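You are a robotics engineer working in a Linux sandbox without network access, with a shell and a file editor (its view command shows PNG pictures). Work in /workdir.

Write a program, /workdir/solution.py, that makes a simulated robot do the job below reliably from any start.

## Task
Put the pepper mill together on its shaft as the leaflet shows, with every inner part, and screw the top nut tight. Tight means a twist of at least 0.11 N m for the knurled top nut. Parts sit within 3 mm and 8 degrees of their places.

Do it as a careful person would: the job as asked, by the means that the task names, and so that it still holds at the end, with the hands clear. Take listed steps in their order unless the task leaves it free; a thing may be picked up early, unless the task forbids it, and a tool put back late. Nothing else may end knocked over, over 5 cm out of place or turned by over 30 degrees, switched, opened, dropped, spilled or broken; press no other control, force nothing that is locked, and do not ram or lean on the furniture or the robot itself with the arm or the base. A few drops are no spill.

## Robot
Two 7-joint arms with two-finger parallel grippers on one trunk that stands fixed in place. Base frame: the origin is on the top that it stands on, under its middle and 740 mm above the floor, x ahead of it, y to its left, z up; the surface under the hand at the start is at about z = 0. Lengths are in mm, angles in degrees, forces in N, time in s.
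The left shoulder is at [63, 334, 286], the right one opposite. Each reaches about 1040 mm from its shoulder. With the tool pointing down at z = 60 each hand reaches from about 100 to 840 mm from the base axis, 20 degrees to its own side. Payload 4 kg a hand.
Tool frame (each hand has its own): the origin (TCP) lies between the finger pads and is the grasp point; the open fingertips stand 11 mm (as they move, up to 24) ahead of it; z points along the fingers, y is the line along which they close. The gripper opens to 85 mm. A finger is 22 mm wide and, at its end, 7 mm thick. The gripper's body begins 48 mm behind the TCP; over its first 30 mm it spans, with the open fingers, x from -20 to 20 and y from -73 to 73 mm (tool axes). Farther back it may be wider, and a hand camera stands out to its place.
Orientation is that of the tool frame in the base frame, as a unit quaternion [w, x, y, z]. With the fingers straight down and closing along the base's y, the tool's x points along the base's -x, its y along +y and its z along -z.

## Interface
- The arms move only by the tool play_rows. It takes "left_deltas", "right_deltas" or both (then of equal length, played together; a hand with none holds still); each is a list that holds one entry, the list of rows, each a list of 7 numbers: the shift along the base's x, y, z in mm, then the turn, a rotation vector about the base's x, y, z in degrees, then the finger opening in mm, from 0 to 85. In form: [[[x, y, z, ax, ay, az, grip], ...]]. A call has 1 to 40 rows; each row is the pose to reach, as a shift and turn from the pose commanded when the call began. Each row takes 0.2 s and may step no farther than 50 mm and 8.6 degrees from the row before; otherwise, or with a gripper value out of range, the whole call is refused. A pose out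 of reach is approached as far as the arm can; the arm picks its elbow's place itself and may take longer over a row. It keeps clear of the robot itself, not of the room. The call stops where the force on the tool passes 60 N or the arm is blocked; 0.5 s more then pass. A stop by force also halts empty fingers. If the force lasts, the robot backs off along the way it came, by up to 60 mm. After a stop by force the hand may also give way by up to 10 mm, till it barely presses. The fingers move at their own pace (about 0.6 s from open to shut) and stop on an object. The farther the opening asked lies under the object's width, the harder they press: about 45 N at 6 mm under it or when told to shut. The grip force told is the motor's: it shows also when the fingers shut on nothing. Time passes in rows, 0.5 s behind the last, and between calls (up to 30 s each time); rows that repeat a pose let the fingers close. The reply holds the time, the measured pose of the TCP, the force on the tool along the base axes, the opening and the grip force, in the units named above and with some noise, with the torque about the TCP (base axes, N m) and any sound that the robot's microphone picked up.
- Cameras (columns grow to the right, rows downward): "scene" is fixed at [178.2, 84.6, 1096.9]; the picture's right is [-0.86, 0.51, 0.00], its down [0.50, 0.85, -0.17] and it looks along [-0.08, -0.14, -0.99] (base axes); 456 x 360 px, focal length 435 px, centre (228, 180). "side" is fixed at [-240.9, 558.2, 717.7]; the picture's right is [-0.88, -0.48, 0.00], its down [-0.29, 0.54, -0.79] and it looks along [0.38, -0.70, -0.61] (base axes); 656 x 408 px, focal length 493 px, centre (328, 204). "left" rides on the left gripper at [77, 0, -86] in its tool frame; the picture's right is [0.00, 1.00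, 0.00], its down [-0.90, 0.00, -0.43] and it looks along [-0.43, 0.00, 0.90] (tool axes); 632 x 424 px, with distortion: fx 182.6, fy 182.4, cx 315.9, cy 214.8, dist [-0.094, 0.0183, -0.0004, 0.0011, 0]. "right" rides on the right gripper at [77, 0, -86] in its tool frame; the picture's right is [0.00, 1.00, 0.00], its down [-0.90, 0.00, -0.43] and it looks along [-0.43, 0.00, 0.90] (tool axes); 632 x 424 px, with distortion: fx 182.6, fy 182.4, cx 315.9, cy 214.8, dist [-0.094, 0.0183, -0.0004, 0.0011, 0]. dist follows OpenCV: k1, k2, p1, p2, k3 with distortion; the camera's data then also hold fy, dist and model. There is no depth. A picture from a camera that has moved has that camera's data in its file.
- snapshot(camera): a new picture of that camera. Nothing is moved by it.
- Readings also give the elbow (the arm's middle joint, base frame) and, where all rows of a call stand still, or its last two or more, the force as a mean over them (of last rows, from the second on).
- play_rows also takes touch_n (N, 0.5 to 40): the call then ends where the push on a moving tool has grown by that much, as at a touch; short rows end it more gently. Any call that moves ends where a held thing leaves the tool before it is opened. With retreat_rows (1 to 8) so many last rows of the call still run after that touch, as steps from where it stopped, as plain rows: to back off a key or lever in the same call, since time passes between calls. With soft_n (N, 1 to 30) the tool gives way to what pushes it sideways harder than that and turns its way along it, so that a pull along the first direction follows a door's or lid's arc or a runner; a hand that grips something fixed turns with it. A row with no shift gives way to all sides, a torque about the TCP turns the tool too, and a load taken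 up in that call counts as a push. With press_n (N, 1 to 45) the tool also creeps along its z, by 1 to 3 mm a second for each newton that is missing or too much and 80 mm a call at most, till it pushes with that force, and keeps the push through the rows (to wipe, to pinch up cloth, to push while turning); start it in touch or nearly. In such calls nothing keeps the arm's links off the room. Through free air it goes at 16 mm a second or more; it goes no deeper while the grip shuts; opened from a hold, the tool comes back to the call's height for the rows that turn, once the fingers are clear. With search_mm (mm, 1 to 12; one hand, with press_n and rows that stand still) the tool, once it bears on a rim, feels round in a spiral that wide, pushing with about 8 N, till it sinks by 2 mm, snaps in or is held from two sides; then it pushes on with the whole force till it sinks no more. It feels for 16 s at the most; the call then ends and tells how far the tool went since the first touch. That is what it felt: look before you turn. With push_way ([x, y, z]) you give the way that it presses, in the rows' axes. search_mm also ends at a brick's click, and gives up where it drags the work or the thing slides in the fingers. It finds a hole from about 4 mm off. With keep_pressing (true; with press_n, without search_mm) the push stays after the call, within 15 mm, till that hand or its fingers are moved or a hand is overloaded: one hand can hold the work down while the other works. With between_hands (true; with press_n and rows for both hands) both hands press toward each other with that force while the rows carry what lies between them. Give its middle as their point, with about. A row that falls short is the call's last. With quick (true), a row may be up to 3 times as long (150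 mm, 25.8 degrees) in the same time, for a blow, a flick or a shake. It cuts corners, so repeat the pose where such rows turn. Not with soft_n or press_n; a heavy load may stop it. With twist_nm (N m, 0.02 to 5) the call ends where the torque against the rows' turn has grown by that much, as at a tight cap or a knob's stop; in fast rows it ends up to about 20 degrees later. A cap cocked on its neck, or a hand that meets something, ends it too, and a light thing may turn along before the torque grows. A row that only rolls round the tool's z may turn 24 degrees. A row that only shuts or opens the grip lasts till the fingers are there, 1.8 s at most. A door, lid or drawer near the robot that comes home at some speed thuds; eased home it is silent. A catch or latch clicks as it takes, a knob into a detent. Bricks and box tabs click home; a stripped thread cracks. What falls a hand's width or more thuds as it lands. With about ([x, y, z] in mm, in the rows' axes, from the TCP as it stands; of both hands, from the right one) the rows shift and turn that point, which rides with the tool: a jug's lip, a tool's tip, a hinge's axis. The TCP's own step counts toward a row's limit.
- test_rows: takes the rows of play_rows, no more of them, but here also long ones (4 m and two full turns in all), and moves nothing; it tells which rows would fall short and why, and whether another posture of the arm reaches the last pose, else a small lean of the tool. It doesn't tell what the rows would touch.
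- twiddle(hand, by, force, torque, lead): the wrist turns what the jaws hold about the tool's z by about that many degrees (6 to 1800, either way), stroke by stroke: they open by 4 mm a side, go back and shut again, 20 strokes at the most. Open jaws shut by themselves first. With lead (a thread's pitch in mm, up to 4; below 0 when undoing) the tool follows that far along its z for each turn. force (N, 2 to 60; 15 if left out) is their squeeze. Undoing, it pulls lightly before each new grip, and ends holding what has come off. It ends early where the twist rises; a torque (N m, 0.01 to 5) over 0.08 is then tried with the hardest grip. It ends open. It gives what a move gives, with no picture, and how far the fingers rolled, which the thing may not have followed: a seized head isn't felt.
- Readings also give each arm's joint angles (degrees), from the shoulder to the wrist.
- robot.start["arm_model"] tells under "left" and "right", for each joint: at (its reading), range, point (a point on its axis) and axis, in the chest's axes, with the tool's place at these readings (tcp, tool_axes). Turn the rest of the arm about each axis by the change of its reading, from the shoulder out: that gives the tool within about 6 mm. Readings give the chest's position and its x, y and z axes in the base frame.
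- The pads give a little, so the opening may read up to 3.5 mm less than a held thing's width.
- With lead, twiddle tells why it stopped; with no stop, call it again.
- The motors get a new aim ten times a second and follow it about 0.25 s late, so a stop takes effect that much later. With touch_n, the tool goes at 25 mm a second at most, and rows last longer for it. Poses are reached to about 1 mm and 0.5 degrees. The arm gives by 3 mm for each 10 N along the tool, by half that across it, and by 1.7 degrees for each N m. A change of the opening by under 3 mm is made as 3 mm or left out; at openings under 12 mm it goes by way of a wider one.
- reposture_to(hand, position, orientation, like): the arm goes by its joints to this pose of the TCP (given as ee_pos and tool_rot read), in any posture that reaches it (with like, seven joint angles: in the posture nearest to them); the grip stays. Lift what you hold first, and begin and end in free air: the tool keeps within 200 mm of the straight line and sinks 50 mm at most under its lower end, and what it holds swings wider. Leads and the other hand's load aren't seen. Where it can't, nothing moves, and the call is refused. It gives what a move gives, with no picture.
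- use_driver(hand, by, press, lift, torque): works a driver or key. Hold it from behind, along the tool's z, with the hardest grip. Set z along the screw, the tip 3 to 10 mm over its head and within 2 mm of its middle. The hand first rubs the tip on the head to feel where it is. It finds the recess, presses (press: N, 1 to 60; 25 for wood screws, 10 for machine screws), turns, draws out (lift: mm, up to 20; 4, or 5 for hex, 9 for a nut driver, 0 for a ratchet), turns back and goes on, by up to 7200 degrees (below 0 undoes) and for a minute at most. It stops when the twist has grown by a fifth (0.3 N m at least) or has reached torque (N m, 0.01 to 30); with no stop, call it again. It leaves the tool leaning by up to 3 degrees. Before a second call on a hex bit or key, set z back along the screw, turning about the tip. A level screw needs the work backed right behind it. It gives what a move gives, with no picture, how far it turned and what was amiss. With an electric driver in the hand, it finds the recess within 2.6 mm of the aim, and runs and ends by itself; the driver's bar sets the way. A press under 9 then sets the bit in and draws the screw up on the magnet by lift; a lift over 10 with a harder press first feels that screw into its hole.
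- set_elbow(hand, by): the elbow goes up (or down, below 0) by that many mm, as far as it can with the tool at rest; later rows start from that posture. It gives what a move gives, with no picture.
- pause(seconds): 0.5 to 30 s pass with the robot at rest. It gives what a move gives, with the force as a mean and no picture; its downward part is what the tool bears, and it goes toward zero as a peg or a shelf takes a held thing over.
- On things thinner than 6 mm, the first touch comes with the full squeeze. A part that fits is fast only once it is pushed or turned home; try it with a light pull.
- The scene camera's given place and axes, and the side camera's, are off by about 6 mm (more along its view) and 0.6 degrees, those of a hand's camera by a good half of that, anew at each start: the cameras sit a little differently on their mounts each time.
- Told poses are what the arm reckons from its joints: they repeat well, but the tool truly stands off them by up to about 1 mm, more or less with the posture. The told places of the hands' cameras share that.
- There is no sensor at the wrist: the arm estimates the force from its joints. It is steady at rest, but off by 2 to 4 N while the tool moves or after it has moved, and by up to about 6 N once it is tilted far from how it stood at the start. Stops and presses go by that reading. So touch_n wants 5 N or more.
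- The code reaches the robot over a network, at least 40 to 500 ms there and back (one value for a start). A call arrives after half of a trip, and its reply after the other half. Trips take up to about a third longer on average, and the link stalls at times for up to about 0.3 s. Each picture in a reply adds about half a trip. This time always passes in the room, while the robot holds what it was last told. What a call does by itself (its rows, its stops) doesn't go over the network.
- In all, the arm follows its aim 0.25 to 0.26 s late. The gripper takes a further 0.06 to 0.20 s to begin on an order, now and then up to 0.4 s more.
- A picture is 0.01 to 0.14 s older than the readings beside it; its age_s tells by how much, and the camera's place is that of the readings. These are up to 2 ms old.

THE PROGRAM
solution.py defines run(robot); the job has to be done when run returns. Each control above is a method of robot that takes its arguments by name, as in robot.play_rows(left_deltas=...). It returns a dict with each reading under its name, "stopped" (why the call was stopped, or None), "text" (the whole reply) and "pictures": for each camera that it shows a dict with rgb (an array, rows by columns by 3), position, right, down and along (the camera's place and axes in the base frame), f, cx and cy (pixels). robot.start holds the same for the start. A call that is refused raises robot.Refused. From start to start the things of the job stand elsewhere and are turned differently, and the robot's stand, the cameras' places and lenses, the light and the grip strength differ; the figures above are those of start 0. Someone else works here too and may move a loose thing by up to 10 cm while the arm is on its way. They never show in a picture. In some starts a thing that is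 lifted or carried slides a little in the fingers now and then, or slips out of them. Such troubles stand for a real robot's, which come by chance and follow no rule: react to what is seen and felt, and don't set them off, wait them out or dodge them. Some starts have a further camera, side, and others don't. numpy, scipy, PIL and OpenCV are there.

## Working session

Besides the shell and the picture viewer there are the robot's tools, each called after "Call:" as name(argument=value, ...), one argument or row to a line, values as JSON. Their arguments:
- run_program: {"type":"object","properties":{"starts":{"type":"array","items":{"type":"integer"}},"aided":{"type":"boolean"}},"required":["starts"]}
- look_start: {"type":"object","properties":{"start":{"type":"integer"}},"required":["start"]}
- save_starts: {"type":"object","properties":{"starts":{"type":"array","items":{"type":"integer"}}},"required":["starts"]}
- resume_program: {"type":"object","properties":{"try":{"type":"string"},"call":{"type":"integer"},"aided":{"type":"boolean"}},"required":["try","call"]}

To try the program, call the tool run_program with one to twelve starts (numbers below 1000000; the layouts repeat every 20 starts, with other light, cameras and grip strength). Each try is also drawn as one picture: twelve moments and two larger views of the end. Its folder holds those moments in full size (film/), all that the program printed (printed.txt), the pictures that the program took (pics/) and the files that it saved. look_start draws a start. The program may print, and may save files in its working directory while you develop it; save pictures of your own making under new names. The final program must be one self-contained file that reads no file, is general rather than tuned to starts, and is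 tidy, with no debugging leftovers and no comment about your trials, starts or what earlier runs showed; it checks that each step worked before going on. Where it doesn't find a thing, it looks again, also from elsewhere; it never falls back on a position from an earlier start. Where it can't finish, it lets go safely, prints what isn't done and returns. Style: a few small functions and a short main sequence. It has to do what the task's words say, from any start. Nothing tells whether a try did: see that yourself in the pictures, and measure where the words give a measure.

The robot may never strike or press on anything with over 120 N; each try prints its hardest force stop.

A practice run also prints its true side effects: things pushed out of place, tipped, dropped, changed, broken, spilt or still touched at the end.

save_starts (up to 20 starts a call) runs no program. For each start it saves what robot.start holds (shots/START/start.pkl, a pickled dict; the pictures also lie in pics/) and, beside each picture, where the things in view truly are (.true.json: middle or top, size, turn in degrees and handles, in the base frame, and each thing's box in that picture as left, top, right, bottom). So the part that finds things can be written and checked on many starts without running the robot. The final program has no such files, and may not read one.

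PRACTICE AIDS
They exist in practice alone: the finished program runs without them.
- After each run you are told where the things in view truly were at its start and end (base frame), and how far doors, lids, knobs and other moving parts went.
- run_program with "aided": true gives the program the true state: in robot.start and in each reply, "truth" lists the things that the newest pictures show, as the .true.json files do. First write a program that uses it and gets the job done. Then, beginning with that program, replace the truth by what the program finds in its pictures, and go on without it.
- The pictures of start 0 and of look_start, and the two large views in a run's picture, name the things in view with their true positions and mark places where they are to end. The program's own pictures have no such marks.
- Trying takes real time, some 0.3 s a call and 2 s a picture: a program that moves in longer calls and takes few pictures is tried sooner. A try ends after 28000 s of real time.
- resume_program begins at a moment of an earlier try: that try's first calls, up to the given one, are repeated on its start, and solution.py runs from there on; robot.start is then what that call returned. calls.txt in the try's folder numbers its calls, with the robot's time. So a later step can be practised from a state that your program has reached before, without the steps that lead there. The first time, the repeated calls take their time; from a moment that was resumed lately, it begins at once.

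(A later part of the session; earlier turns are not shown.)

```bash
cd /workdir && cat src/e_eyes.py; cat x_dev.py; echo ------; cat x_nut.py; echo -----; cat mkres.py; echo -----; cat xr.py; echo ----; cat ed.py lg.sh tb.sh
```

```text
# ---------------------------------------------------------------- seeing

def unit(vectors):
    return vectors / np.linalg.norm(vectors, axis=-1, keepdims=True)


def around(profile, angles):
    """Points or directions (radius, height), turned about the z axis."""
    return np.stack([profile[..., 0] * np.cos(angles), profile[..., 0] * np.sin(angles), profile[..., 1] + 0 * angles], -1)


def first_hits(part, eye, rays):
    """How far along each ray the part is met; all in the part's frame."""
    (r0, z0), (b, a), (x, y, z) = part.corners.T, part.sides.T, rays.T[..., None]
    g, h = b * (eye[2] - z0) + a * r0, b * z
    dd, od, oo = x * x + y * y, eye[0] * x + eye[1] * y, eye[:2] @ eye[:2]
    root = np.sqrt(np.abs(a * a * (od * od - dd * oo) + dd * g * g - 2 * od * g * h + oo * h * h))
    t = (g * h - a * a * od - a * root) / (a * a * dd - h * h + 1e-12)
    r, z = np.hypot(eye[0] + t * x, eye[1] + t * y) - r0, eye[2] + t * z - z0
    on = (np.abs(r * a - z * b) < 0.01) & (np.abs((r * b + z * a) / (a * a + b * b) - 0.5) <= 0.5)
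    return np.where(on, t, np.inf).min(1)


@lru_cache(None)
def patches_of(part):
    """Small patches that cover a part: their middles, their normals (as long as their areas) and finishes."""
    areas = 2 * np.pi * (part.corners[:, 0] + part.sides[:, 0] / 2) * np.linalg.norm(part.sides, axis=1)
    ends, k = np.r_[0, np.cumsum(areas)], np.arange(1000) + 0.5
    side, share = np.divmod(np.interp(k / len(k) * ends[-1], ends, np.arange(len(ends))), 1)
    side, angles = side.astype(int), k * np.pi * (3 - np.sqrt(5))
    normals = around(unit(part.sides)[side, ::-1] * [1, -1], angles) * ends[-1] / len(k)
    return around(part.corners[side] + share[:, None] * part.sides[side], angles), normals, part.finishes[side]


def contours_of(part, eye):
    """Short pieces of a part's rims and of its outline as seen from eye: their middles and their spans."""
    way = unit(part.sides)
    sharp = ((way * np.roll(way, 1, 0)).sum(1) < 0.7) & (part.corners[:, 0] > 0)
    angles, rims = np.linspace(0, 2 * np.pi, 60, False), part.corners[sharp, None]
    points, spans = [around(rims, angles)], [around(rims * [angles[1], 0], angles + np.pi / 2)]
    for corner, side, (b, a) in zip(part.corners, part.sides, way):
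        cos = (a * corner[0] + b * (eye[2] - corner[1])) / (a * np.hypot(*eye[:2]) + 1e-9)
        if a > 0 and abs(cos) < 1:
            count = int(np.linalg.norm(side) / 2.5) + 1
            angles = np.arctan2(eye[1], eye[0]) + np.arccos(cos) * np.array([[1], [-1]]) + np.zeros(count)
            points.append(around(corner + np.outer((np.arange(count) + 0.5) / count, side) + [0.05, 0], angles))
            spans.append(around(side / count, angles))
    return [np.vstack([piece.reshape(-1, 3) for piece in pieces]) for pieces in (points, spans)]


def misfit(differences):
    """How badly colours with these differences agree."""
    return 0.5 * (differences * differences) @ SPREAD ** -2


def colours_against_table(rgb):
    """The warmth, greenness and brightness of each pixel against those of the bare table around it."""
    logs = np.log(rgb.astype(np.float32) + 10)
    blue = logs[..., 2] - logs[..., 0]
    table = np.median(logs[blue >= max(np.percentile(blue, [80, 98]) - [0, 0.15])], axis=0)
    colours = (logs - table) @ np.float32([[1, -0.5, 0], [0, 1, 1], [-1, -0.5, 0]])
    small, tint = cv2.resize(colours, None, fx=0.25, fy=0.25, interpolation=cv2.INTER_AREA), 0
    for _ in range(2):
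        weight = np.exp(-2 * misfit(small - tint))[..., None]
        sums = cv2.GaussianBlur(np.dstack([small * weight, weight]), None, 6)
        tint = sums[..., :3] / (sums[..., 3:] + 0.04)
    return colours - cv2.resize(tint, logs.shape[1::-1])


class View:
    """A picture, its camera, and spheres that cover what of the robot may be in its way."""

    def __init__(self, picture, blockers, mount=np.zeros(6)):
        self.picture, self.blockers, self.image = picture, blockers, colours_against_table(picture["rgb"])
        self.aim(mount)

    def aim(self, mount):
        """Corrects the camera's given place by a shift and a turn along its own axes."""
        axes = np.array([self.picture[name] for name in ("right", "down", "along")]).T
        self.eye = self.picture["position"] + axes @ mount[:3]
        self.axes = axes @ Rotation.from_rotvec(mount[3:], degrees=True).as_matrix()

    def pixels(self, points):
        x, y, z = np.moveaxis((points - self.eye) @ self.axes, -1, 0)
        x, y = x / np.maximum(z, 1), y / np.maximum(z, 1)
        k1, k2, p1, p2, k3 = self.picture.get("dist", np.zeros(5))
        r2 = np.minimum(x * x + y * y, 9)
        gain = 1 + r2 * (k1 + r2 * (k2 + r2 * k3)) + 2 * (p1 * y + p2 * x)
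        f, fy = self.picture["f"], self.picture.get("fy", self.picture["f"])
        return np.stack([self.picture["cx"] + f * (x * gain + p2 * r2), self.picture["cy"] + fy * (y * gain + p1 * r2)], -1)

    def colours(self, points):
        """The colours at a table of points; not numbers outside of the picture."""
        if not points.size:
            return points
        return cv2.remap(self.image, np.float32(self.pixels(points)), None, cv2.INTER_LINEAR, borderValue=[np.nan] * 3)

    def rays(self, points):
        """Directions and distances from the camera to points."""
        far = np.linalg.norm(points - self.eye, axis=-1)
        return (points - self.eye) / far[..., None], far

    def behind(self, points, spheres):
        """Which points lie behind one of the spheres."""
        (rays, far), (toward, near), radii = self.rays(points), self.rays(spheres[:, :3]), spheres[:, 3]
        cones = np.where(near > radii + 25, np.sqrt(np.abs(1 - (radii / near) ** 2)), 2)
        return ((rays @ toward.T > cones) & (far[:, None] > near - radii)).any(1)

    def shows(self, points, things=None):
        """Which points are in the picture, and hidden neither by the robot nor by the things."""
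        size = np.array(self.image.shape[1::-1])
        shown = (np.abs(self.pixels(points) - size / 2) < size / 2 - 2).all(1)
        shown[shown] = ~self.behind(points[shown], self.blockers)
        for part, place in (things or {}).items():
            rays, far = self.rays(points[shown])
            shown[shown] = first_hits(part, place.inverse().at(self.eye), rays @ place.turn.as_matrix()) > far - 0.5
        return shown

    def shows_well(self, part, place):
        """Whether the camera looks down at most of a part's lower end."""
        points = place.at(part.spheres[part.spheres[:, 2] < 50, :3])
        return self.rays(place.origin)[0][2] < -0.6 and self.shows(points).mean() > 0.8


class Sketch:
    """What a view should show of some things: shaded patches, pairs of points astride contours, and table around them."""

    def __init__(self, view, things, others, on_table):
        self.view, self.hiding = view, {**others, **things}
        self.add_patches(things)
        self.add_contours(things, on_table)
        self.size = self.areas.sum() + self.lengths.sum()

    def add_patches(self, things):
        rows = [(place.at(patches_of(part)[0]), place.turn.apply(patches_of(part)[1]), patches_of(part)[2])
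                for part, place in things.items()]
        points, normals, finishes = map(np.concatenate, zip(*rows))
        rays, far = self.view.rays(points)
        areas = -(rays * normals).sum(1) * (self.view.picture["f"] / far) ** 2
        seen = areas > 0
        seen[seen] = self.view.shows(points[seen], self.hiding)
        rays, normals, shades = rays[seen], unit(normals[seen]), FINISHES[finishes[seen]]
        upward = np.clip(0.5 + rays[:, 2] - 2 * (rays * normals).sum(1) * normals[:, 2], 0, 1)
        self.points, self.areas, self.evenness = points[seen], areas[seen], EVENNESS[finishes[seen]]
        self.shades = shades[:, 0] + np.float32(upward[:, None]) * (shades[:, 1] - shades[:, 0])

    def add_contours(self, things, on_table):
        view, rows = self.view, []
        for part, place in things.items():
            points, spans = contours_of(part, place.inverse().at(view.eye))
            rows.append((place.at(points), place.turn.apply(spans)))
        points, spans = map(np.concatenate, zip(*rows))
        seen = view.shows(points, self.hiding)
        points, (rays, far) = points[seen], view.rays(points[seen])
        across = np.cross(rays, spans[seen])
        pixel = unit(across) * far[:, None] / view.picture["f"]
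        self.pairs = points + 0.7 * pixel, points - 0.7 * pixel
        self.lengths = np.linalg.norm(across, axis=1) * view.picture["f"] / far
        halo = np.vstack([points + 2.5 * pixel, points - 2.5 * pixel])
        bores, beyond = np.array([(*part.middle(place), 5.0) for part, place in things.items()]), 3 * halo - 2 * view.eye
        bare = view.shows(beyond, self.hiding) & ~view.behind(beyond, bores) & on_table
        self.halo, self.halo_areas = halo[bare], 3 * np.tile(self.lengths, 2)[bare]

    def scores(self, shifts):
        """How much better than bare table the things explain the picture, at each of the shifts."""
        faces, halo, inner, outer = (self.view.colours(points + shifts[:, None])
                                     for points in (self.points, self.halo, *self.pairs))
        terms = ((np.minimum(misfit(faces), 4) - np.minimum(misfit(faces - self.shades) * self.evenness, 6), self.areas),
                 (-np.clip(misfit(halo) - 1, 0, 3), self.halo_areas),
                 (10 * np.sqrt(np.linalg.norm(inner - outer, axis=-1)) - 3, self.lengths))
        return sum(np.nan_to_num(term) @ weights for term, weights in terms)


Match = namedtuple("Match", "shift score quality")


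def match(views, things, reach, others=None, axes=np.eye(3)[:2], held=False):
    """The shift along axes, within about reach, at which the things fit the views best; held ones tend to stay as they are."""
    sketches = [Sketch(view, things, others or {}, not held) for view in views]
    best, step, count, size = np.zeros(3), reach / 3, 3, sum(sketch.size for sketch in sketches) + 20
    while step > reach / 60:
        shifts = best + step * np.array(list(product(range(-count, count + 1), repeat=len(axes)))) @ axes
        scores = sum(sketch.scores(shifts) for sketch in sketches) - held * 0.04 * size * np.linalg.norm(shifts, axis=1)
        best, step, count = shifts[scores.argmax()], step / 2.5, 2
    return Match(best, scores.max(), scores.max() / size)


def floor_map(views, height=0, slack=0, known=()):
    """The views' vote on each point of GRID: -1 for bare table, 1 for something within slack that is not a known cylinder."""
    points, votes, weights = (GRID + height * UP).reshape(-1, 3), 0.0, 1e-9
    for view in views:
        rays, far = view.rays(points)
        shown = rays[:, 2] < -0.55
        shown[shown] = view.shows(points[shown]) & ~view.behind(points[shown], spheres_over(known))
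        weight = (shown * rays[:, 2] ** 4 * (view.picture["f"] / far) ** 2).reshape(GRID.shape[:2])
        stuff = (misfit(view.colours(GRID + height * UP)) > 2) & (weight > 0)
        near = cv2.distanceTransform(np.uint8(~stuff), cv2.DIST_L2, 5) * GRID_STEP <= slack
        votes, weights = votes + weight * (2 * near - 1), weights + weight
    return np.float32(votes / weights)


# ---- development hooks: log against the truth, save views
import pickle,time,sys
np.set_printoptions(suppress=True,precision=1,linewidth=200)
TRUE={}; LOG=open('log.txt','w',buffering=1); CELL=[None]; COUNT=[0]
def log(*a): print('%6.1f c%d'%(CELL[0].state['t'],COUNT[0]),*a,file=LOG)
def short(p): return p.name.split()[-1]
def note_truth(cell):
    for t in cell.state.get('truth') or []:
        for part in PARTS:
            if t['name'].split()[-1]==short(part) and (abs(t['centre'][1])<480 or t['name'] in('pepper mill '+short(part),part.name)): TRUE[part]=dict(t,t=cell.state['t'])
def tr(part):
    t=TRUE.get(part)
    return '' if not t else f"[{short(part)} true {np.array(t['centre'])} z{t['foot_top_z'][0]:.0f} tilt {t['tilt']:.0f} yaw {t['yaw']:.0f}{'' if t['t']==CELL[0].state['t'] else ' old'}]"
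_call=Cell.call
def call(self,control,**k):
    CELL[0]=self; COUNT[0]+=1
    try:
        r=_call(self,control,**k)
        if control!='play_rows' and control!='snapshot' or r and 'as much as' not in r:
            log('  >',control,[l.split('; the commanded')[0][:150] for l in self.state['text'].split('\n') if not l.startswith(('t:','left_','right_','chest','left joints','right joints','taken'))])
        return r
    finally:
        if control=='snapshot': note_truth(self)
        snd=[l for l in self.state.get('text','').split('\n') if 'sound' in l.lower() or 'heard' in l.lower()]
        if snd: log('  sound',snd)
Cell.call=call
_look=Cell.look
def look(self,camera,mount=np.zeros(6)):
    v=_look(self,camera,mount); f=sys._getframe(1); names=[]
    while f and len(names)<4: names.append(f.f_code.co_name); f=f.f_back
    tag=[n for n in names if n not in('look','overlook','<genexpr>','<listcomp>','wrapped')]+['x']
    a=self.carrier; P=lambda pl:(pl.origin,pl.turn.as_quat()); pic=dict(v.picture); pic['rgb']=cv2.imencode('.png',pic['rgb'])[1]
    pickle.dump(dict(picture=pic,blockers=v.blockers,mount=mount,camera=camera,truth=self.state.get('truth'),places={p.name:P(q) for p,q in self.places.items()},
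        stack=len(self.stack),held=a and (a.load.part.name,P(a.held),P(a.tool)),leaflet=self.leaflet and P(self.leaflet),state={k:v for k,v in self.state.items() if k.startswith(('left_','right_'))}),
        open('v%04d_%s.pkl'%(self.state['t'],tag[0]),'wb'))
    return v
Cell.look=look
def wrap(name,after,before=None):
    f=globals()[name]
    def wrapped(*a,**k):
        b=before and before(*a,**k)
        try: r=f(*a,**k)
        except Trouble as e:
            if not getattr(e,'seen',0): log('TROUBLE in',name,':',str(e)[:200]); e.seen=1
            raise
        after(r,b,*a,**k); return r
    globals()[name]=wrapped
def err(part,place): return (part.middle(place)-TRUE[part]['centre'])[:2] if part in TRUE else '?'
LAST=[None]
_match=match
def match(*a,**k): LAST[0]=r=_match(*a,**k); return r
wrap('calibrate',lambda r,b,c,v:log('mount',np.round(r,2).tolist(),len(v)))
wrap('survey',lambda r,b,c:log('surveyed',{short(p):err(p,q).round(1).tolist() if p in TRUE else q.origin[:2].round().tolist() for p,q in c.places.items()},'missing',[p.name for p in c.missing],'leaflet',c.leaflet.origin,'clutter',np.round(c.clutter).tolist()))
wrap('examine',lambda r,b,c,p,q,s:log('examine',short(p),q.origin,'tilt %.0f'%q.tilt,'->',r and (p.middle(r),round(r.tilt),round(np.degrees(np.arctan2(*r.turn.apply(UP)[1::-1])))),'q %.2f'%LAST[0].quality,tr(p)))
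wrap('follow',lambda r,b,c,p,v,reach:log('  follow',short(p),'moved',(c.places[p].origin-b)[:2],'err',err(p,c.places[p]),'q %.2f'%LAST[0].quality if LAST[0] else 'unseen'),lambda c,p,v,reach:(LAST.__setitem__(0,None),c.places[p].origin)[1])
wrap('search',lambda r,b,c:log('found',[(short(p),round(c.places[p].tilt),tr(p)) for p in b if p in c.places]),lambda c:(log('search',[p.name for p in c.missing],c.trail.origin),c.missing)[1])
def true_in_hand(arm):
    part=arm.load.part
    return arm.turn.inv().apply(np.array(TRUE[part]['centre'])-part.middle(arm.held)) if part in TRUE else '?'
def b_take(c,g): log('take',short(g.load.part),g.way.arm.name,'score %.0f'%g.way.score,'lean %.0f'%(180-Place(0,g.way.turn).tilt),'at',c.places[g.load.part].origin,'tilt %.0f'%c.places[g.load.part].tilt,'-> fit' if g.load.goal is None else '-> put %d flaw %.1f'%(g.load.goal,g.load.flaw))
wrap('take',lambda r,b,c,g:0,b_take)
wrap('grasp',lambda r,b,a,w:log('  grasp',w,'reads',a.read('grip_width'),a.read('grip_force'),r))
wrap('put_down',lambda r,b,c,*a:log('put down',short(b),c.places[b].origin if b in c.places else c.trail.origin),lambda c,a,*w:a.load.part)
wrap('lay_aside',lambda r,b,c,a:log("LAY ASIDE"))
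wrap('view_mill',lambda r,b,c,w,o:w.arm.load and log('  in hand: slid %.1f'%(w.arm.load.place.origin-b)[2],'true-believed',true_in_hand(w.arm),tr(w.arm.load.part)),lambda c,w,o:w.arm.load and w.arm.load.place.origin)
wrap('sink',lambda r,b,a:log('  sink',short(a.load.part),(a.held.origin-a.cell.mill).round(1),a.read('wrist_force'),r))
wrap('find_square',lambda r,b,a:log('  square',r,'turned %.0f'%np.degrees((a.turn*b.inv()).magnitude())),lambda a:a.turn)
wrap('feel_height',lambda r,b,a,p,t:log('  felt',short(p),'%.1f'%r,'seat',p.seat))
wrap('see_height',lambda r,b,c,p,v:log('  seen',short(p),r,'seat',p.seat))
wrap('check_seat',lambda r,b,c:log('checked',short(c.seated),tr(b),tr(FOOT)),lambda c:c.stack[-1])
wrap('approach',lambda r,b,c,w,p,o:o==74 and log('  holder',w.arm.name,'lean',round(w.turn.apply([1,0,0])[2],2),'score %.0f'%w.score,w.arm.tcp-c.mill,w.arm.read('wrist_force')))
wrap('tighten',lambda r,b,c:log('tight',c.tight))
def checkpoint(c):
    N=lambda p:PARTS.index(p); P=lambda pl:pl and (pl.origin,pl.turn.as_quat())
    L=lambda l:l and (N(l.part),P(l.place),*l[2:])
    d=dict(model=c.state['arm_model'],leaflet=P(c.leaflet),edges=c.edges,clutter=c.clutter,places={N(p):P(q) for p,q in c.places.items()},stack=len(c.stack),seated=N(c.seated),jaws=c.jaws,surveyed=c.surveyed,
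        fallen=[N(p) for p in c.fallen],trail=P(c.trail),random=c.random.bit_generator.state,arms=[(a.opening,L(a.load),a.mount,a.parked,a.came and (a.came[0].postures,a.came[0].path,a.came[0].turn.as_quat(),a.came[1])) for a in c.arms])
    CK[COUNT[0]]=d; pickle.dump(CK,open('ck.pkl','wb'))
CK={}
wrap('advance',lambda *a:0,checkpoint)
_wd=Arm.withdraw
def wd(a,level=0):
    if a.load and a.came: log('  carry from level',level)
    _wd(a,level)
Arm.withdraw=wd
_tv=Arm.travel
def tv(a,*k):
    if a.load: log('  carry by route')
    _tv(a,*k)
Arm.travel=tv
wrap('mouth',lambda r,b,v,m:log('  mouth %.1f'%r))
_run=run
def run(robot):
    try: _run(robot)
    finally:
        c=CELL[0]; log('END cpu %.0f'%time.process_time())
        try:
            c.call('snapshot',camera='scene')
            for p in PARTS: log(tr(p))
        except Exception as e: log(e)
------
# ---- logs the start of the nut
_roll=roll
def roll(a,angle,spin,force):
    c=a.cell
    if c.stack[-1] is NUT:
        c.call('snapshot',camera=a.name); log('   before roll',a.tcp-c.mill,tr(NUT),tr(FOOT),'mill',c.mill)
    _roll(a,angle,spin,force)
    if c.stack[-1] is NUT:
        log('   after roll',a.tcp-c.mill,a.read('wrist_force'),a.read('grip_width')); c.call('snapshot',camera=a.name); log('     ',tr(NUT),tr(FOOT))
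-----
# python3 mkres.py RUN CALL -> xr.py (restores the cell at that checkpoint); then sh bx.sh x_dev.py xr.py
import pickle,sys,base64
CK=pickle.load(open(f'runs/{sys.argv[1]}/ck.pkl','rb')); k=max(c for c in CK if c<=int(sys.argv[2])); print('resume at call',k)
open('xr.py','w').write('D=pickle.loads(__import__("base64").b64decode(%r))\n'%base64.b64encode(pickle.dumps(CK[k]))+'''
_init=Cell.__init__
def init(c,robot):
    robot.start['arm_model']=D['model']; _init(c,robot); CELL[0]=c
    P=lambda p:p and Place(p[0],Rotation.from_quat(p[1]))
    c.leaflet,c.edges,c.jaws,c.surveyed,c.trail=P(D['leaflet']),D['edges'],D['jaws'],D['surveyed'],P(D['trail'])
    c.places={PARTS[i]:P(p) for i,p in D['places'].items()}; c.stack=PARTS[:D['stack']]; c.seated=PARTS[D['seated']]; c.fallen={PARTS[i] for i in D['fallen']}
    c.random.bit_generator.state=D['random']
    for a,(op,l,m,pk,came) in zip(c.arms,D['arms']): a.opening,a.load,a.mount,a.parked,a.came=op,l and Load(PARTS[l[0]],P(l[1]),*l[2:]),m,pk,came and (Way(0,a,came[0],came[1],Rotation.from_quat(came[2])),came[3])
Cell.__init__=init
''')
-----
D=pickle.loads(__import__("base64").b64decode(b'gASV8BAAAAAAAAB9lCiMBW1vZGVslH2UKIwEbGVmdJR9lCiMAmF0lF2UKEdASb64UeuFH0dAQm9cKPXCj0dALmuFHrhR7EdARpXCj1wo9kfAIlcKPXCj10dAWLCj1wo9cUdAYWo9cKPXCmWMBXJhbmdllF2UKF2UKEfAZeAAAAAAAEdAZeAAAAAAAGVdlChHwF+AAAAAAABHQF+AAAAAAABlXZQoR8Bl4AAAAAAAR0Bl4AAAAAAAZV2UKEdAAAAAAAAAAEdAYiAAAAAAAGVdlChHwGXgAAAAAABHQGXgAAAAAABlXZQoR8BdQAAAAAAAR0BdQAAAAAAAZV2UKEfAZeAAAAAAAEdAZeAAAAAAAGVljAVwb2ludJRdlChdlChHQE4AAAAAAABHQHSgAAAAAABHwGAJmZmZmZplXZQoR0BQDMzMzMzNR0B01MzMzMzNRwAAAAAAAAAAZV2UKEdAYnmZmZmZmkdAbdAAAAAAAEdAZQmZmZmZmmVdlChHQGvMzMzMzM1HQGDczMzMzM1HQHT5mZmZmZplXZQoR0B3azMzMzMzR8AQzMzMzMzNR0B26ZmZmZmaZV2UKEdAfGAAAAAAAEfAUiAAAAAAAEdAd+zMzMzMzWVdlChHQHxhmZmZmZpHwFIszMzMzM1HQGrpmZmZmZplZYwEYXhpc5RdlChdlChHAAAAAAAAAABHAAAAAAAAAABHv/AAAAAAAABlXZQoRz/pCj1wo9cKRz/j7FbVz6rORwAAAAAAAAAAZV2UKEc/1+kP+XJHRUe/3g3tKIznBEc/6ZmZmZmZmmVdlChHP+P752yLQ5ZHP+h64UeuFHtHP8QlruYx+KFlXZQoRz/n/lyR0U48R7/kmF8G9pRGRz/Dn1WbPQfIZV2UKEc/5NdzGPxQSEc/6EgW8AaNuUcAAAAAAAAAAGVdlChHP0bwBo24usdHv0bwBo24usdHv/AAAAAAAABlZYwGc2xpZGVzlF2UKImJiYmJiYlljAN0Y3CUXZQoR0B8YzMzMzMzR8BSMzMzMzMzR0BSUzMzMzMzZYwJdG9vbF9heGVzlF2UKF2UKEe/8AAAAAAAAEe/Q6kqMFUyYUe/RvAGjbi6x2VdlChHv0OpKjBVMmFHP/AAAAAAAABHv0bwBo24usdlXZQoRz9G8AaNuLrHR79G8AaNuLrHR7/wAAAAAAAAZWV1jAVyaWdodJR9lChoBV2UKEdANEAAAAAAAEdAKuuFHrhR7E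dASdMzMzMzM0dAVvMzMzMzM0fAJWuFHrhR7EdAU/wo9cKPXEfAYm64UeuFH2VoB12UKF2UKEfAZeAAAAAAAEdAZeAAAAAAAGVdlChHwF+AAAAAAABHQF+AAAAAAABlXZQoR8Bl4AAAAAAAR0Bl4AAAAAAAZV2UKEdAAAAAAAAAAEdAYiAAAAAAAGVdlChHwGXgAAAAAABHQGXgAAAAAABlXZQoR8BdQAAAAAAAR0BdQAAAAAAAZV2UKEfAZeAAAAAAAEdAZeAAAAAAAGVlaBBdlChdlChHQE4AAAAAAABHwHSgAAAAAABHwGAJmZmZmZplXZQoR0BO8zMzMzMzR8B08AAAAAAARwAAAAAAAAAAZV2UKEdAW4AAAAAAAEfAdEGZmZmZmkdAaZMzMzMzM2VdlChHQGPmZmZmZmZHwHLbMzMzMzNHQHmBmZmZmZplXZQoR0B09mZmZmZmR8B5aZmZmZmaR0B3JmZmZmZmZV2UKEdAengAAAAAAEfAfOgAAAAAAEdAdf5mZmZmZmVdlChHQHp4AAAAAABHwHzkzMzMzM1HQGcMzMzMzM1lZWgZXZQoXZQoRwAAAAAAAAAARwAAAAAAAAAARz/wAAAAAAAAZV2UKEe/1iaAnUlRg0c/7gW8AaNuL0cAAAAAAAAAAGVdlChHv8v0h/y5I6NHv7SiM5wOvuBHv+8euFHrhR9lXZQoRz/gBo24uscRRz/rE0BOpKjBR7/HX2/SH/LlZV2UKEe/6pHRTjvNNkc/4O801qFh5Uc/xmZmZmZmZmVdlChHP+EzMzMzMzNHP+r7fpD/lyRHPzo24uscQy1lXZQoRz8aNuLrHEMtR79AYk3S8an8Rz/wAAAAAAAAZWVoIl2UKImJiYmJiYllaCRdlChHQHp4AAAAAABHwHzjMzMzMzNHQEUzMzMzMzNlaCZdlChdlChHv/AAAAAAAABHvzo24uscQy1HPxo24uscQy1lXZQoR786NuLrHEMtRz/wAAAAAAAARz9AYk3S8an8ZV2UKEe/Gjbi6xxDLUc/QGJN0vGp/Ee/8AAAAAAAAGVldXWMB2xlYWZsZXSUjBZudW1weS5fY29yZS5tdWx0aWFycmF5lIwMX3JlY29uc3RydWN0lJOUjAVudW1weZSMB25kYXJyYXmUk5RLAIWUQwFilIeUUpQoSwFLA4WUaFCMBWR0eXBllJOUjAJmOJSJiIeUUpQoSwOMATyUTk5OSv////9K/////0sAdJRiiUMYAAAAAABgeEAAAAAAAABLQAAAAAAAAAAAlHSUYmhPaFJLAIWUaFSHlFKUKEsBSwSFlGhciUMgAAAAAAAAAAAAAAAAAAAAAB7diSsL35E/iq/1l8D+7z+UdJRihpSMBWVkZ2VzlGhPaFJLAIWUaFSHlFKUKEsBSwZLA4aUaFyJQ5AAAAAAAADwvwAAAAAAAAAAAAAAAACAScAAAAAAAADwPwAAAAAAAACAAAAAAACogsAAAAAAAAAAAAAAAAAAAPA/AAAAAADggMAAAAAAAAAAAAAAAAAAAPC/AAAAAAAweMDotK0j2+3vvyYLw85jB7G/BUjqmvdbUsDNO39mnqDmv807f2aeoOa/dVp7poUXc8CUdJRijAdjbHV0dGVylF2UjAZwbGFjZXOUfZQoSwBoT2hSSwCFlGhUh5RSlChLAUsDhZRoXIlDGMDKoUW2M2FAYOXQItv5Y8AAAAAAAAAAAJR0lGJoT2hSSwCFlGhUh5RSlChLAUsEhZRoXIlDIAAAAAAAAAAAAAAAAAAAAAAAAAAAAAAAAAAAAAAAAPA/lHSUYoaUSwhoT2hSSwCFlGhUh5RSlChLAUsDhZRoXIlDGBxaZDvf/2tA7jUXkqZUTkAAAAAAAAAAAJR0lGJoT2hSSwCFlGhUh5RSlChLAUsEhZRoXIlDIAAAAAAAAAAAAAAAAAAAAAAAAAAAAAAAAAAAAAAAAPA/lHSUYoaUSwVoT2hSSwCFlGhUh5RSlChLAUsDhZRoXIlDGCUGgZVDO25Atx6F61E4WcAAAAAAAAAAAJR0lGJoT2hSSwCFlGhUh5RSlChLAUsEhZRoXIlDIAAAAAAAAAAAAAAAAAAAAAAAAAAAAAAAAAAAAAAAAPA/lHSUYoaUSwZoT2hSSwCFlGhUh5RSlChLAUsDhZRoXIlDGOe0gU4bCGFApeLsw2eIb8AAAAAAAAAAAJR0lGJoT2hSSwCFlGhUh5RSlChLAUsEhZRoXIlDIAAAAAAAAAAAAAAAAAAAAAAAAAAAAAAAAAAAAAAAAPA/lHSUYoaUSwdoT2hSSwCFlGhUh5RSlChLAUsDhZRoXIlDGNejcD0Kv3NAVg4tsp1/a0AAAAAAAAAAAJR0lGJoT2hSSwCFlGhUh5RSlChLAUsEhZRoXI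lDIAAAAAAAAAAAAAAAAAAAAAAAAAAAAAAAAAAAAAAAAPA/lHSUYoaUSwloT2hSSwCFlGhUh5RSlChLAUsDhZRoXIlDGPzwGXYFaF9AdK+5kDSFWUAAAAAAAAAAAJR0lGJoT2hSSwCFlGhUh5RSlChLAUsEhZRoXIlDIAAAAAAAAAAAAAAAAAAAAAAAAAAAAAAAAAAAAAAAAPA/lHSUYoaUSwpoT2hSSwCFlGhUh5RSlChLAUsDhZRoXIlDGEJg5dAiy29AHoXrUbhubMAAAAAAAAAAAJR0lGJoT2hSSwCFlGhUh5RSlChLAUsEhZRoXIlDIAAAAAAAAAAAAAAAAAAAAAAAAAAAAAAAAAAAAAAAAPA/lHSUYoaUSwFoT2hSSwCFlGhUh5RSlChLAUsDhZRoXIlDGMDKoUW2M2FAYOXQItv5Y8AAAAAAAAAkQJR0lGJoT2hSSwCFlGhUh5RSlChLAUsEhZRoXIlDIAAAAAAAAAAAAAAAAAAAAAAAAAAAAAAAAAAAAAAAAPA/lHSUYoaUSwJoT2hSSwCFlGhUh5RSlChLAUsDhZRoXIlDGMDKoUW2M2FAYOXQItv5Y8AAAAAAAAAkQJR0lGJoT2hSSwCFlGhUh5RSlChLAUsEhZRoXIlDIAAAAAAAAAAAAAAAAAAAAAAAAAAAAAAAAAAAAAAAAPA/lHSUYoaUSwNoT2hSSwCFlGhUh5RSlChLAUsDhZRoXIlDGMDKoUW2M2FAYOXQItv5Y8AAAAAAAAA6QJR0lGJoT2hSSwCFlGhUh5RSlChLAUsEhZRoXIlDIAAAAAAAAAAAAAAAAAAAAAAAAAAAAAAAAAAAAAAAAPA/lHSUYoaUSwRoT2hSSwCFlGhUh5RSlChLAUsDhZRoXIlDGNzsOgb5BHVALroju9zHUEC7DooIQ6M6QJR0lGJoT2hSSwCFlGhUh5RSlChLAUsEhZRoXIlDIHVNlbkQttc/KwUMgSS74z/EA4VAy+XWv1kYfurUDeM/lHSUYoaUdYwFc3RhY2uUSwSMBnNlYXRlZJRLA4wEamF3c5RoT2hSSwCFlGhUh5RSlChLAUsDhZRoXIlDGM47f2aeoOa/zDt/Zp6g5r8AAAAAAAAAAJR0lGKMCHN1cnZleWVklIiMBmZhbGxlbpRdlChLAksESwFLA2WMBXRyYWlslGhPaFJLAIWUaFSHlFKUKEsBSwOFlGhciUMYBIZyhTwJXkCGIHEoMx1awNQhdfZmEGNAlHSUYmhPaFJLAIWUaFSHlFKUKEsBSwSFlGhciUMgpD1VatphUL8gP1Vq2mFQv/qtNuOFYey/AdflK5iQ3b+UdJRihpSMBnJhbmRvbZR9lCiMDWJpdF9nZW5lcmF0b3KUjAVQQ0c2NJSMBXN0YXRllH2UKGogAQAAihBl/um1Mnfpg4Z1PMz/wwAPjANpbmOUihCpc3hEvDOBWIIa9zrb2o1BdYwKaGFzX3VpbnQzMpRLAIwIdWludGVnZXKUSwB1jARhcm1zlF2UKChHQFVAAAAAAABOaE9oUksAhZRoVIeUUpQoSwFLBoWUaFyJQzCHdtnTegbpP5/Gi6W2EwlAAudn/WexFEDnCMN3YXi4v9bSD4VrTay/tbD5iTGEbr+UdJRiiShoT2hSSwCFlGhUh5RSlChLAUsCSweGlGhciUNwb3xw+fNISkDrxBnH9HY1QAU14vMasuk/It2+XfZlWED4oN8uvZTVvzBHgFwEeE5AJo6HG/MqWMAKzvmeQEZKQD1QLOiJ1T1AvckO1tCD6T+dnNVmC3laQKj9m6ldLuK/7MaRjb8iRkCEI3zRsx1YwJR0lGJoT2hSSwCFlGhUh5RSlChLAUsCSwOGlGhciUMwI4QX/lUydEC8Pr49+YwhwAAAAAAA4GpAI4QX/lUydEC8Pr49+YwhwAEAAAAAAF1AlHSUYmhPaFJLAIWUaFSHlFKUKEsBSwSFlGhciUMgRo0yz2uQ7b9iqa6m4n3Yv3GyBsA5TpA8oaDFWRUEe7yUdJRiS1V0lHSUKEdAPQAAAAAAAE5oT2hSSwCFlGhUh5RSlChLAUsGhZRoXIlDMMYlWrtnYAtA6XYche+x/T/1HD3HEdbVP1WZi3B2f78/wJyszQ60vz9ruKr35xqxP5R0lGKITnSUZXUu'))

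_init=Cell.__init__
def init(c,robot):
    robot.start['arm_model']=D['model']; _init(c,robot); CELL[0]=c
    P=lambda p:p and Place(p[0],Rotation.from_quat(p[1]))
    c.leaflet,c.edges,c.jaws,c.surveyed,c.trail=P(D['leaflet']),D['edges'],D['jaws'],D['surveyed'],P(D['trail'])
    c.places={PARTS[i]:P(p) for i,p in D['places'].items()}; c.stack=PARTS[:D['stack']]; c.seated=PARTS[D['seated']]; c.fallen={PARTS[i] for i in D['fallen']}
    c.random.bit_generator.state=D['random']
    for a,(op,l,m,pk,came) in zip(c.arms,D['arms']): a.opening,a.load,a.mount,a.parked,a.came=op,l and Load(PARTS[l[0]],P(l[1]),*l[2:]),m,pk,came and (Way(0,a,came[0],came[1],Rotation.from_quat(came[2])),came[3])
Cell.__init__=init
----
def sub(f,a,b,n=1):
    f=f if '.' in f else __import__('glob').glob('src/'+f+'_*.py')[0]
    s=open(f).read(); assert a in s,(f,a); open(f,'w').write(s.replace(a,b) if n==0 else s.replace(a,b,n))
def cut(f,a,b,new):
    f=__import__('glob').glob('src/'+f+'_*.py')[0]; s=open(f).read(); i=s.index(a); j=s.index(b,i) if b else len(s); open(f,'w').write(s[:i]+new+s[j:])
# sh lg.sh run start [from] [to]
awk -v a=${3:-0} -v b=${4:-99999} '$1+0>=a && $1+0<=b' runs/$1_start$2/log.txt | grep -v "reposture\|changed by as much" | cut -c1-${W:-200} | uniq -f2
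# troubles of a run: sh tb.sh RUN start...
r=$1; shift; for s in "$@"; do echo == $s; sh lg.sh $r $s | grep -E "TROUBLE|examine|search|LAY|stopped|reach|mouth|END" | grep -v "twist at the wrist" | sed -E 's/array//; s/ +/ /g' | cut -c1-${C:-170}; done
```

```bash
cd /workdir && W=230 sh lg.sh 044 103 | awk '/take nut/{f=1} f' | head -50
```

```text
 726.4 c383 take nut left score 16 lean 0 at [  80.7 -162.7    0. ] tilt 0 -> fit
 745.1 c390   follow nut moved [ 0.8 -1.8] err [ 0.5 -1.5] q 1.94
 747.4 c392   follow nut moved [0.7 0.4] err [ 1.1 -1.1] q 1.69
 756.1 c398   grasp 21 reads 20.7 42.7 True
 756.1 c399   carry from level 3
 763.8 c403   follow foot moved [ 0.  -0.4] err [ 0.  -1.2] q 2.86
 763.8 c403   in hand: slid 2.8 true-believed [ 1.4 -0.1 -2.3] [nut true [ 295. -187.  202.] z193 tilt 0 yaw -150]
 771.5 c409   sink nut [ -0.2  -0.8 156.2] [ 1.6 -0.9  1.1] True
 771.5 c410    before roll [ -0.   -1.1 184.7] [nut true [ 310. -215.  168.] z159 tilt 1 yaw -150] [foot true [ 309. -211.   80.] z0 tilt 0 yaw -71] mill [ 309.  -212.2    0. ]
 776.4 c411    after roll [ -1.3  -1.5 185.1] [-1.4 -0.4  9.2] 20.7
 776.4 c412       [nut true [ 306. -213.  168.] z159 tilt 0 yaw 60] [foot true [ 310. -212.   80.] z0 tilt 1 yaw -72]
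 778.5 c413   sound ['heard: thud']
 783.0 c414   sound ['heard: thud, thud']
 785.0 c415   grasp 21 reads 13.6 0.1 False
 785.0 c415 TROUBLE in take : the top nut is not on the shaft
 785.0 c415 search ['top nut'] [ 309.  -212.2  152. ]
 919.7 c471 TROUBLE in search : not found: top nut
 919.7 c471 search ['top nut'] [ 309.  -212.2  152. ]
1063.5 c525 TROUBLE in search : not found: top nut
1063.5 c525 search ['top nut'] [ 309.  -212.2  152. ]
1233.8 c584 TROUBLE in search : not found: top nut
1249.1 c585 END cpu 120
1249.1 c586 [foot true [ 310. -211.   80.] z0 tilt 0 yaw -72]
1249.1 c586 [cone true [ 309. -211.   18.] z10 tilt 0 yaw 18]
1249.1 c586 [ring true [ 310. -211.   19.] z10 tilt 0 yaw 151]
1249.1 c586 [spring true [ 309. -212.   35.] z26 tilt 0 yaw 140 old]
1249.1 c586 [body true [ 310. -211.   64.] z18 tilt 0 yaw 139]
1249.1 c586 [collar true [ 310. -211.   99.] z94 tilt 0 yaw 136]
1249.1 c586 [bush true [ 310. -211.  110.] z101 tilt 0 yaw -9]
1249.1 c586 [disc true [ 310. -212.  123.] z118 tilt 0 yaw 20]
1249.1 c586 [head true [ 310. -211.  124.] z104 tilt 0 yaw -43]
1249.1 c586 [collet true [ 310. -212.  148.] z144 tilt 0 yaw -99]
1249.1 c586 [nut true [ 306. -213.  168.] z159 tilt 0 yaw 60 old]
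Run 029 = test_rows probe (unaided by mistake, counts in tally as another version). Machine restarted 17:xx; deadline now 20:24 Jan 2
POLE leans back: x=-0.265(z-90), r15. Robot's own check needs ~+22mm at arm bases.
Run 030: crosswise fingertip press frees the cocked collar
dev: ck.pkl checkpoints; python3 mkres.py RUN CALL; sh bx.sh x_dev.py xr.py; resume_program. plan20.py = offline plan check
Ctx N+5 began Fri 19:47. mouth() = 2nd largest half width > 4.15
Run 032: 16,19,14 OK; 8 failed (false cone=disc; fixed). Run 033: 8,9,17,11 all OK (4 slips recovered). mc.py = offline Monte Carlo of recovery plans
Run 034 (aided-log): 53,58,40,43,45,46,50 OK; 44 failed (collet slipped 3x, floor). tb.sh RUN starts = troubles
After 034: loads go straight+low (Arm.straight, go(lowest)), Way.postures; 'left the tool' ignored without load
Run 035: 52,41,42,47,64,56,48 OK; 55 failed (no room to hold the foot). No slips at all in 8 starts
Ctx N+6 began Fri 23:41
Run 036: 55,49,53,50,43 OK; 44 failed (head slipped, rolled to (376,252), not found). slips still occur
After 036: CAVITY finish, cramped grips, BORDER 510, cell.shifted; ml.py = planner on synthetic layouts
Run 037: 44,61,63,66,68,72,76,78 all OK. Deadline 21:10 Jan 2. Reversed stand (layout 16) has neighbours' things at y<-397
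```

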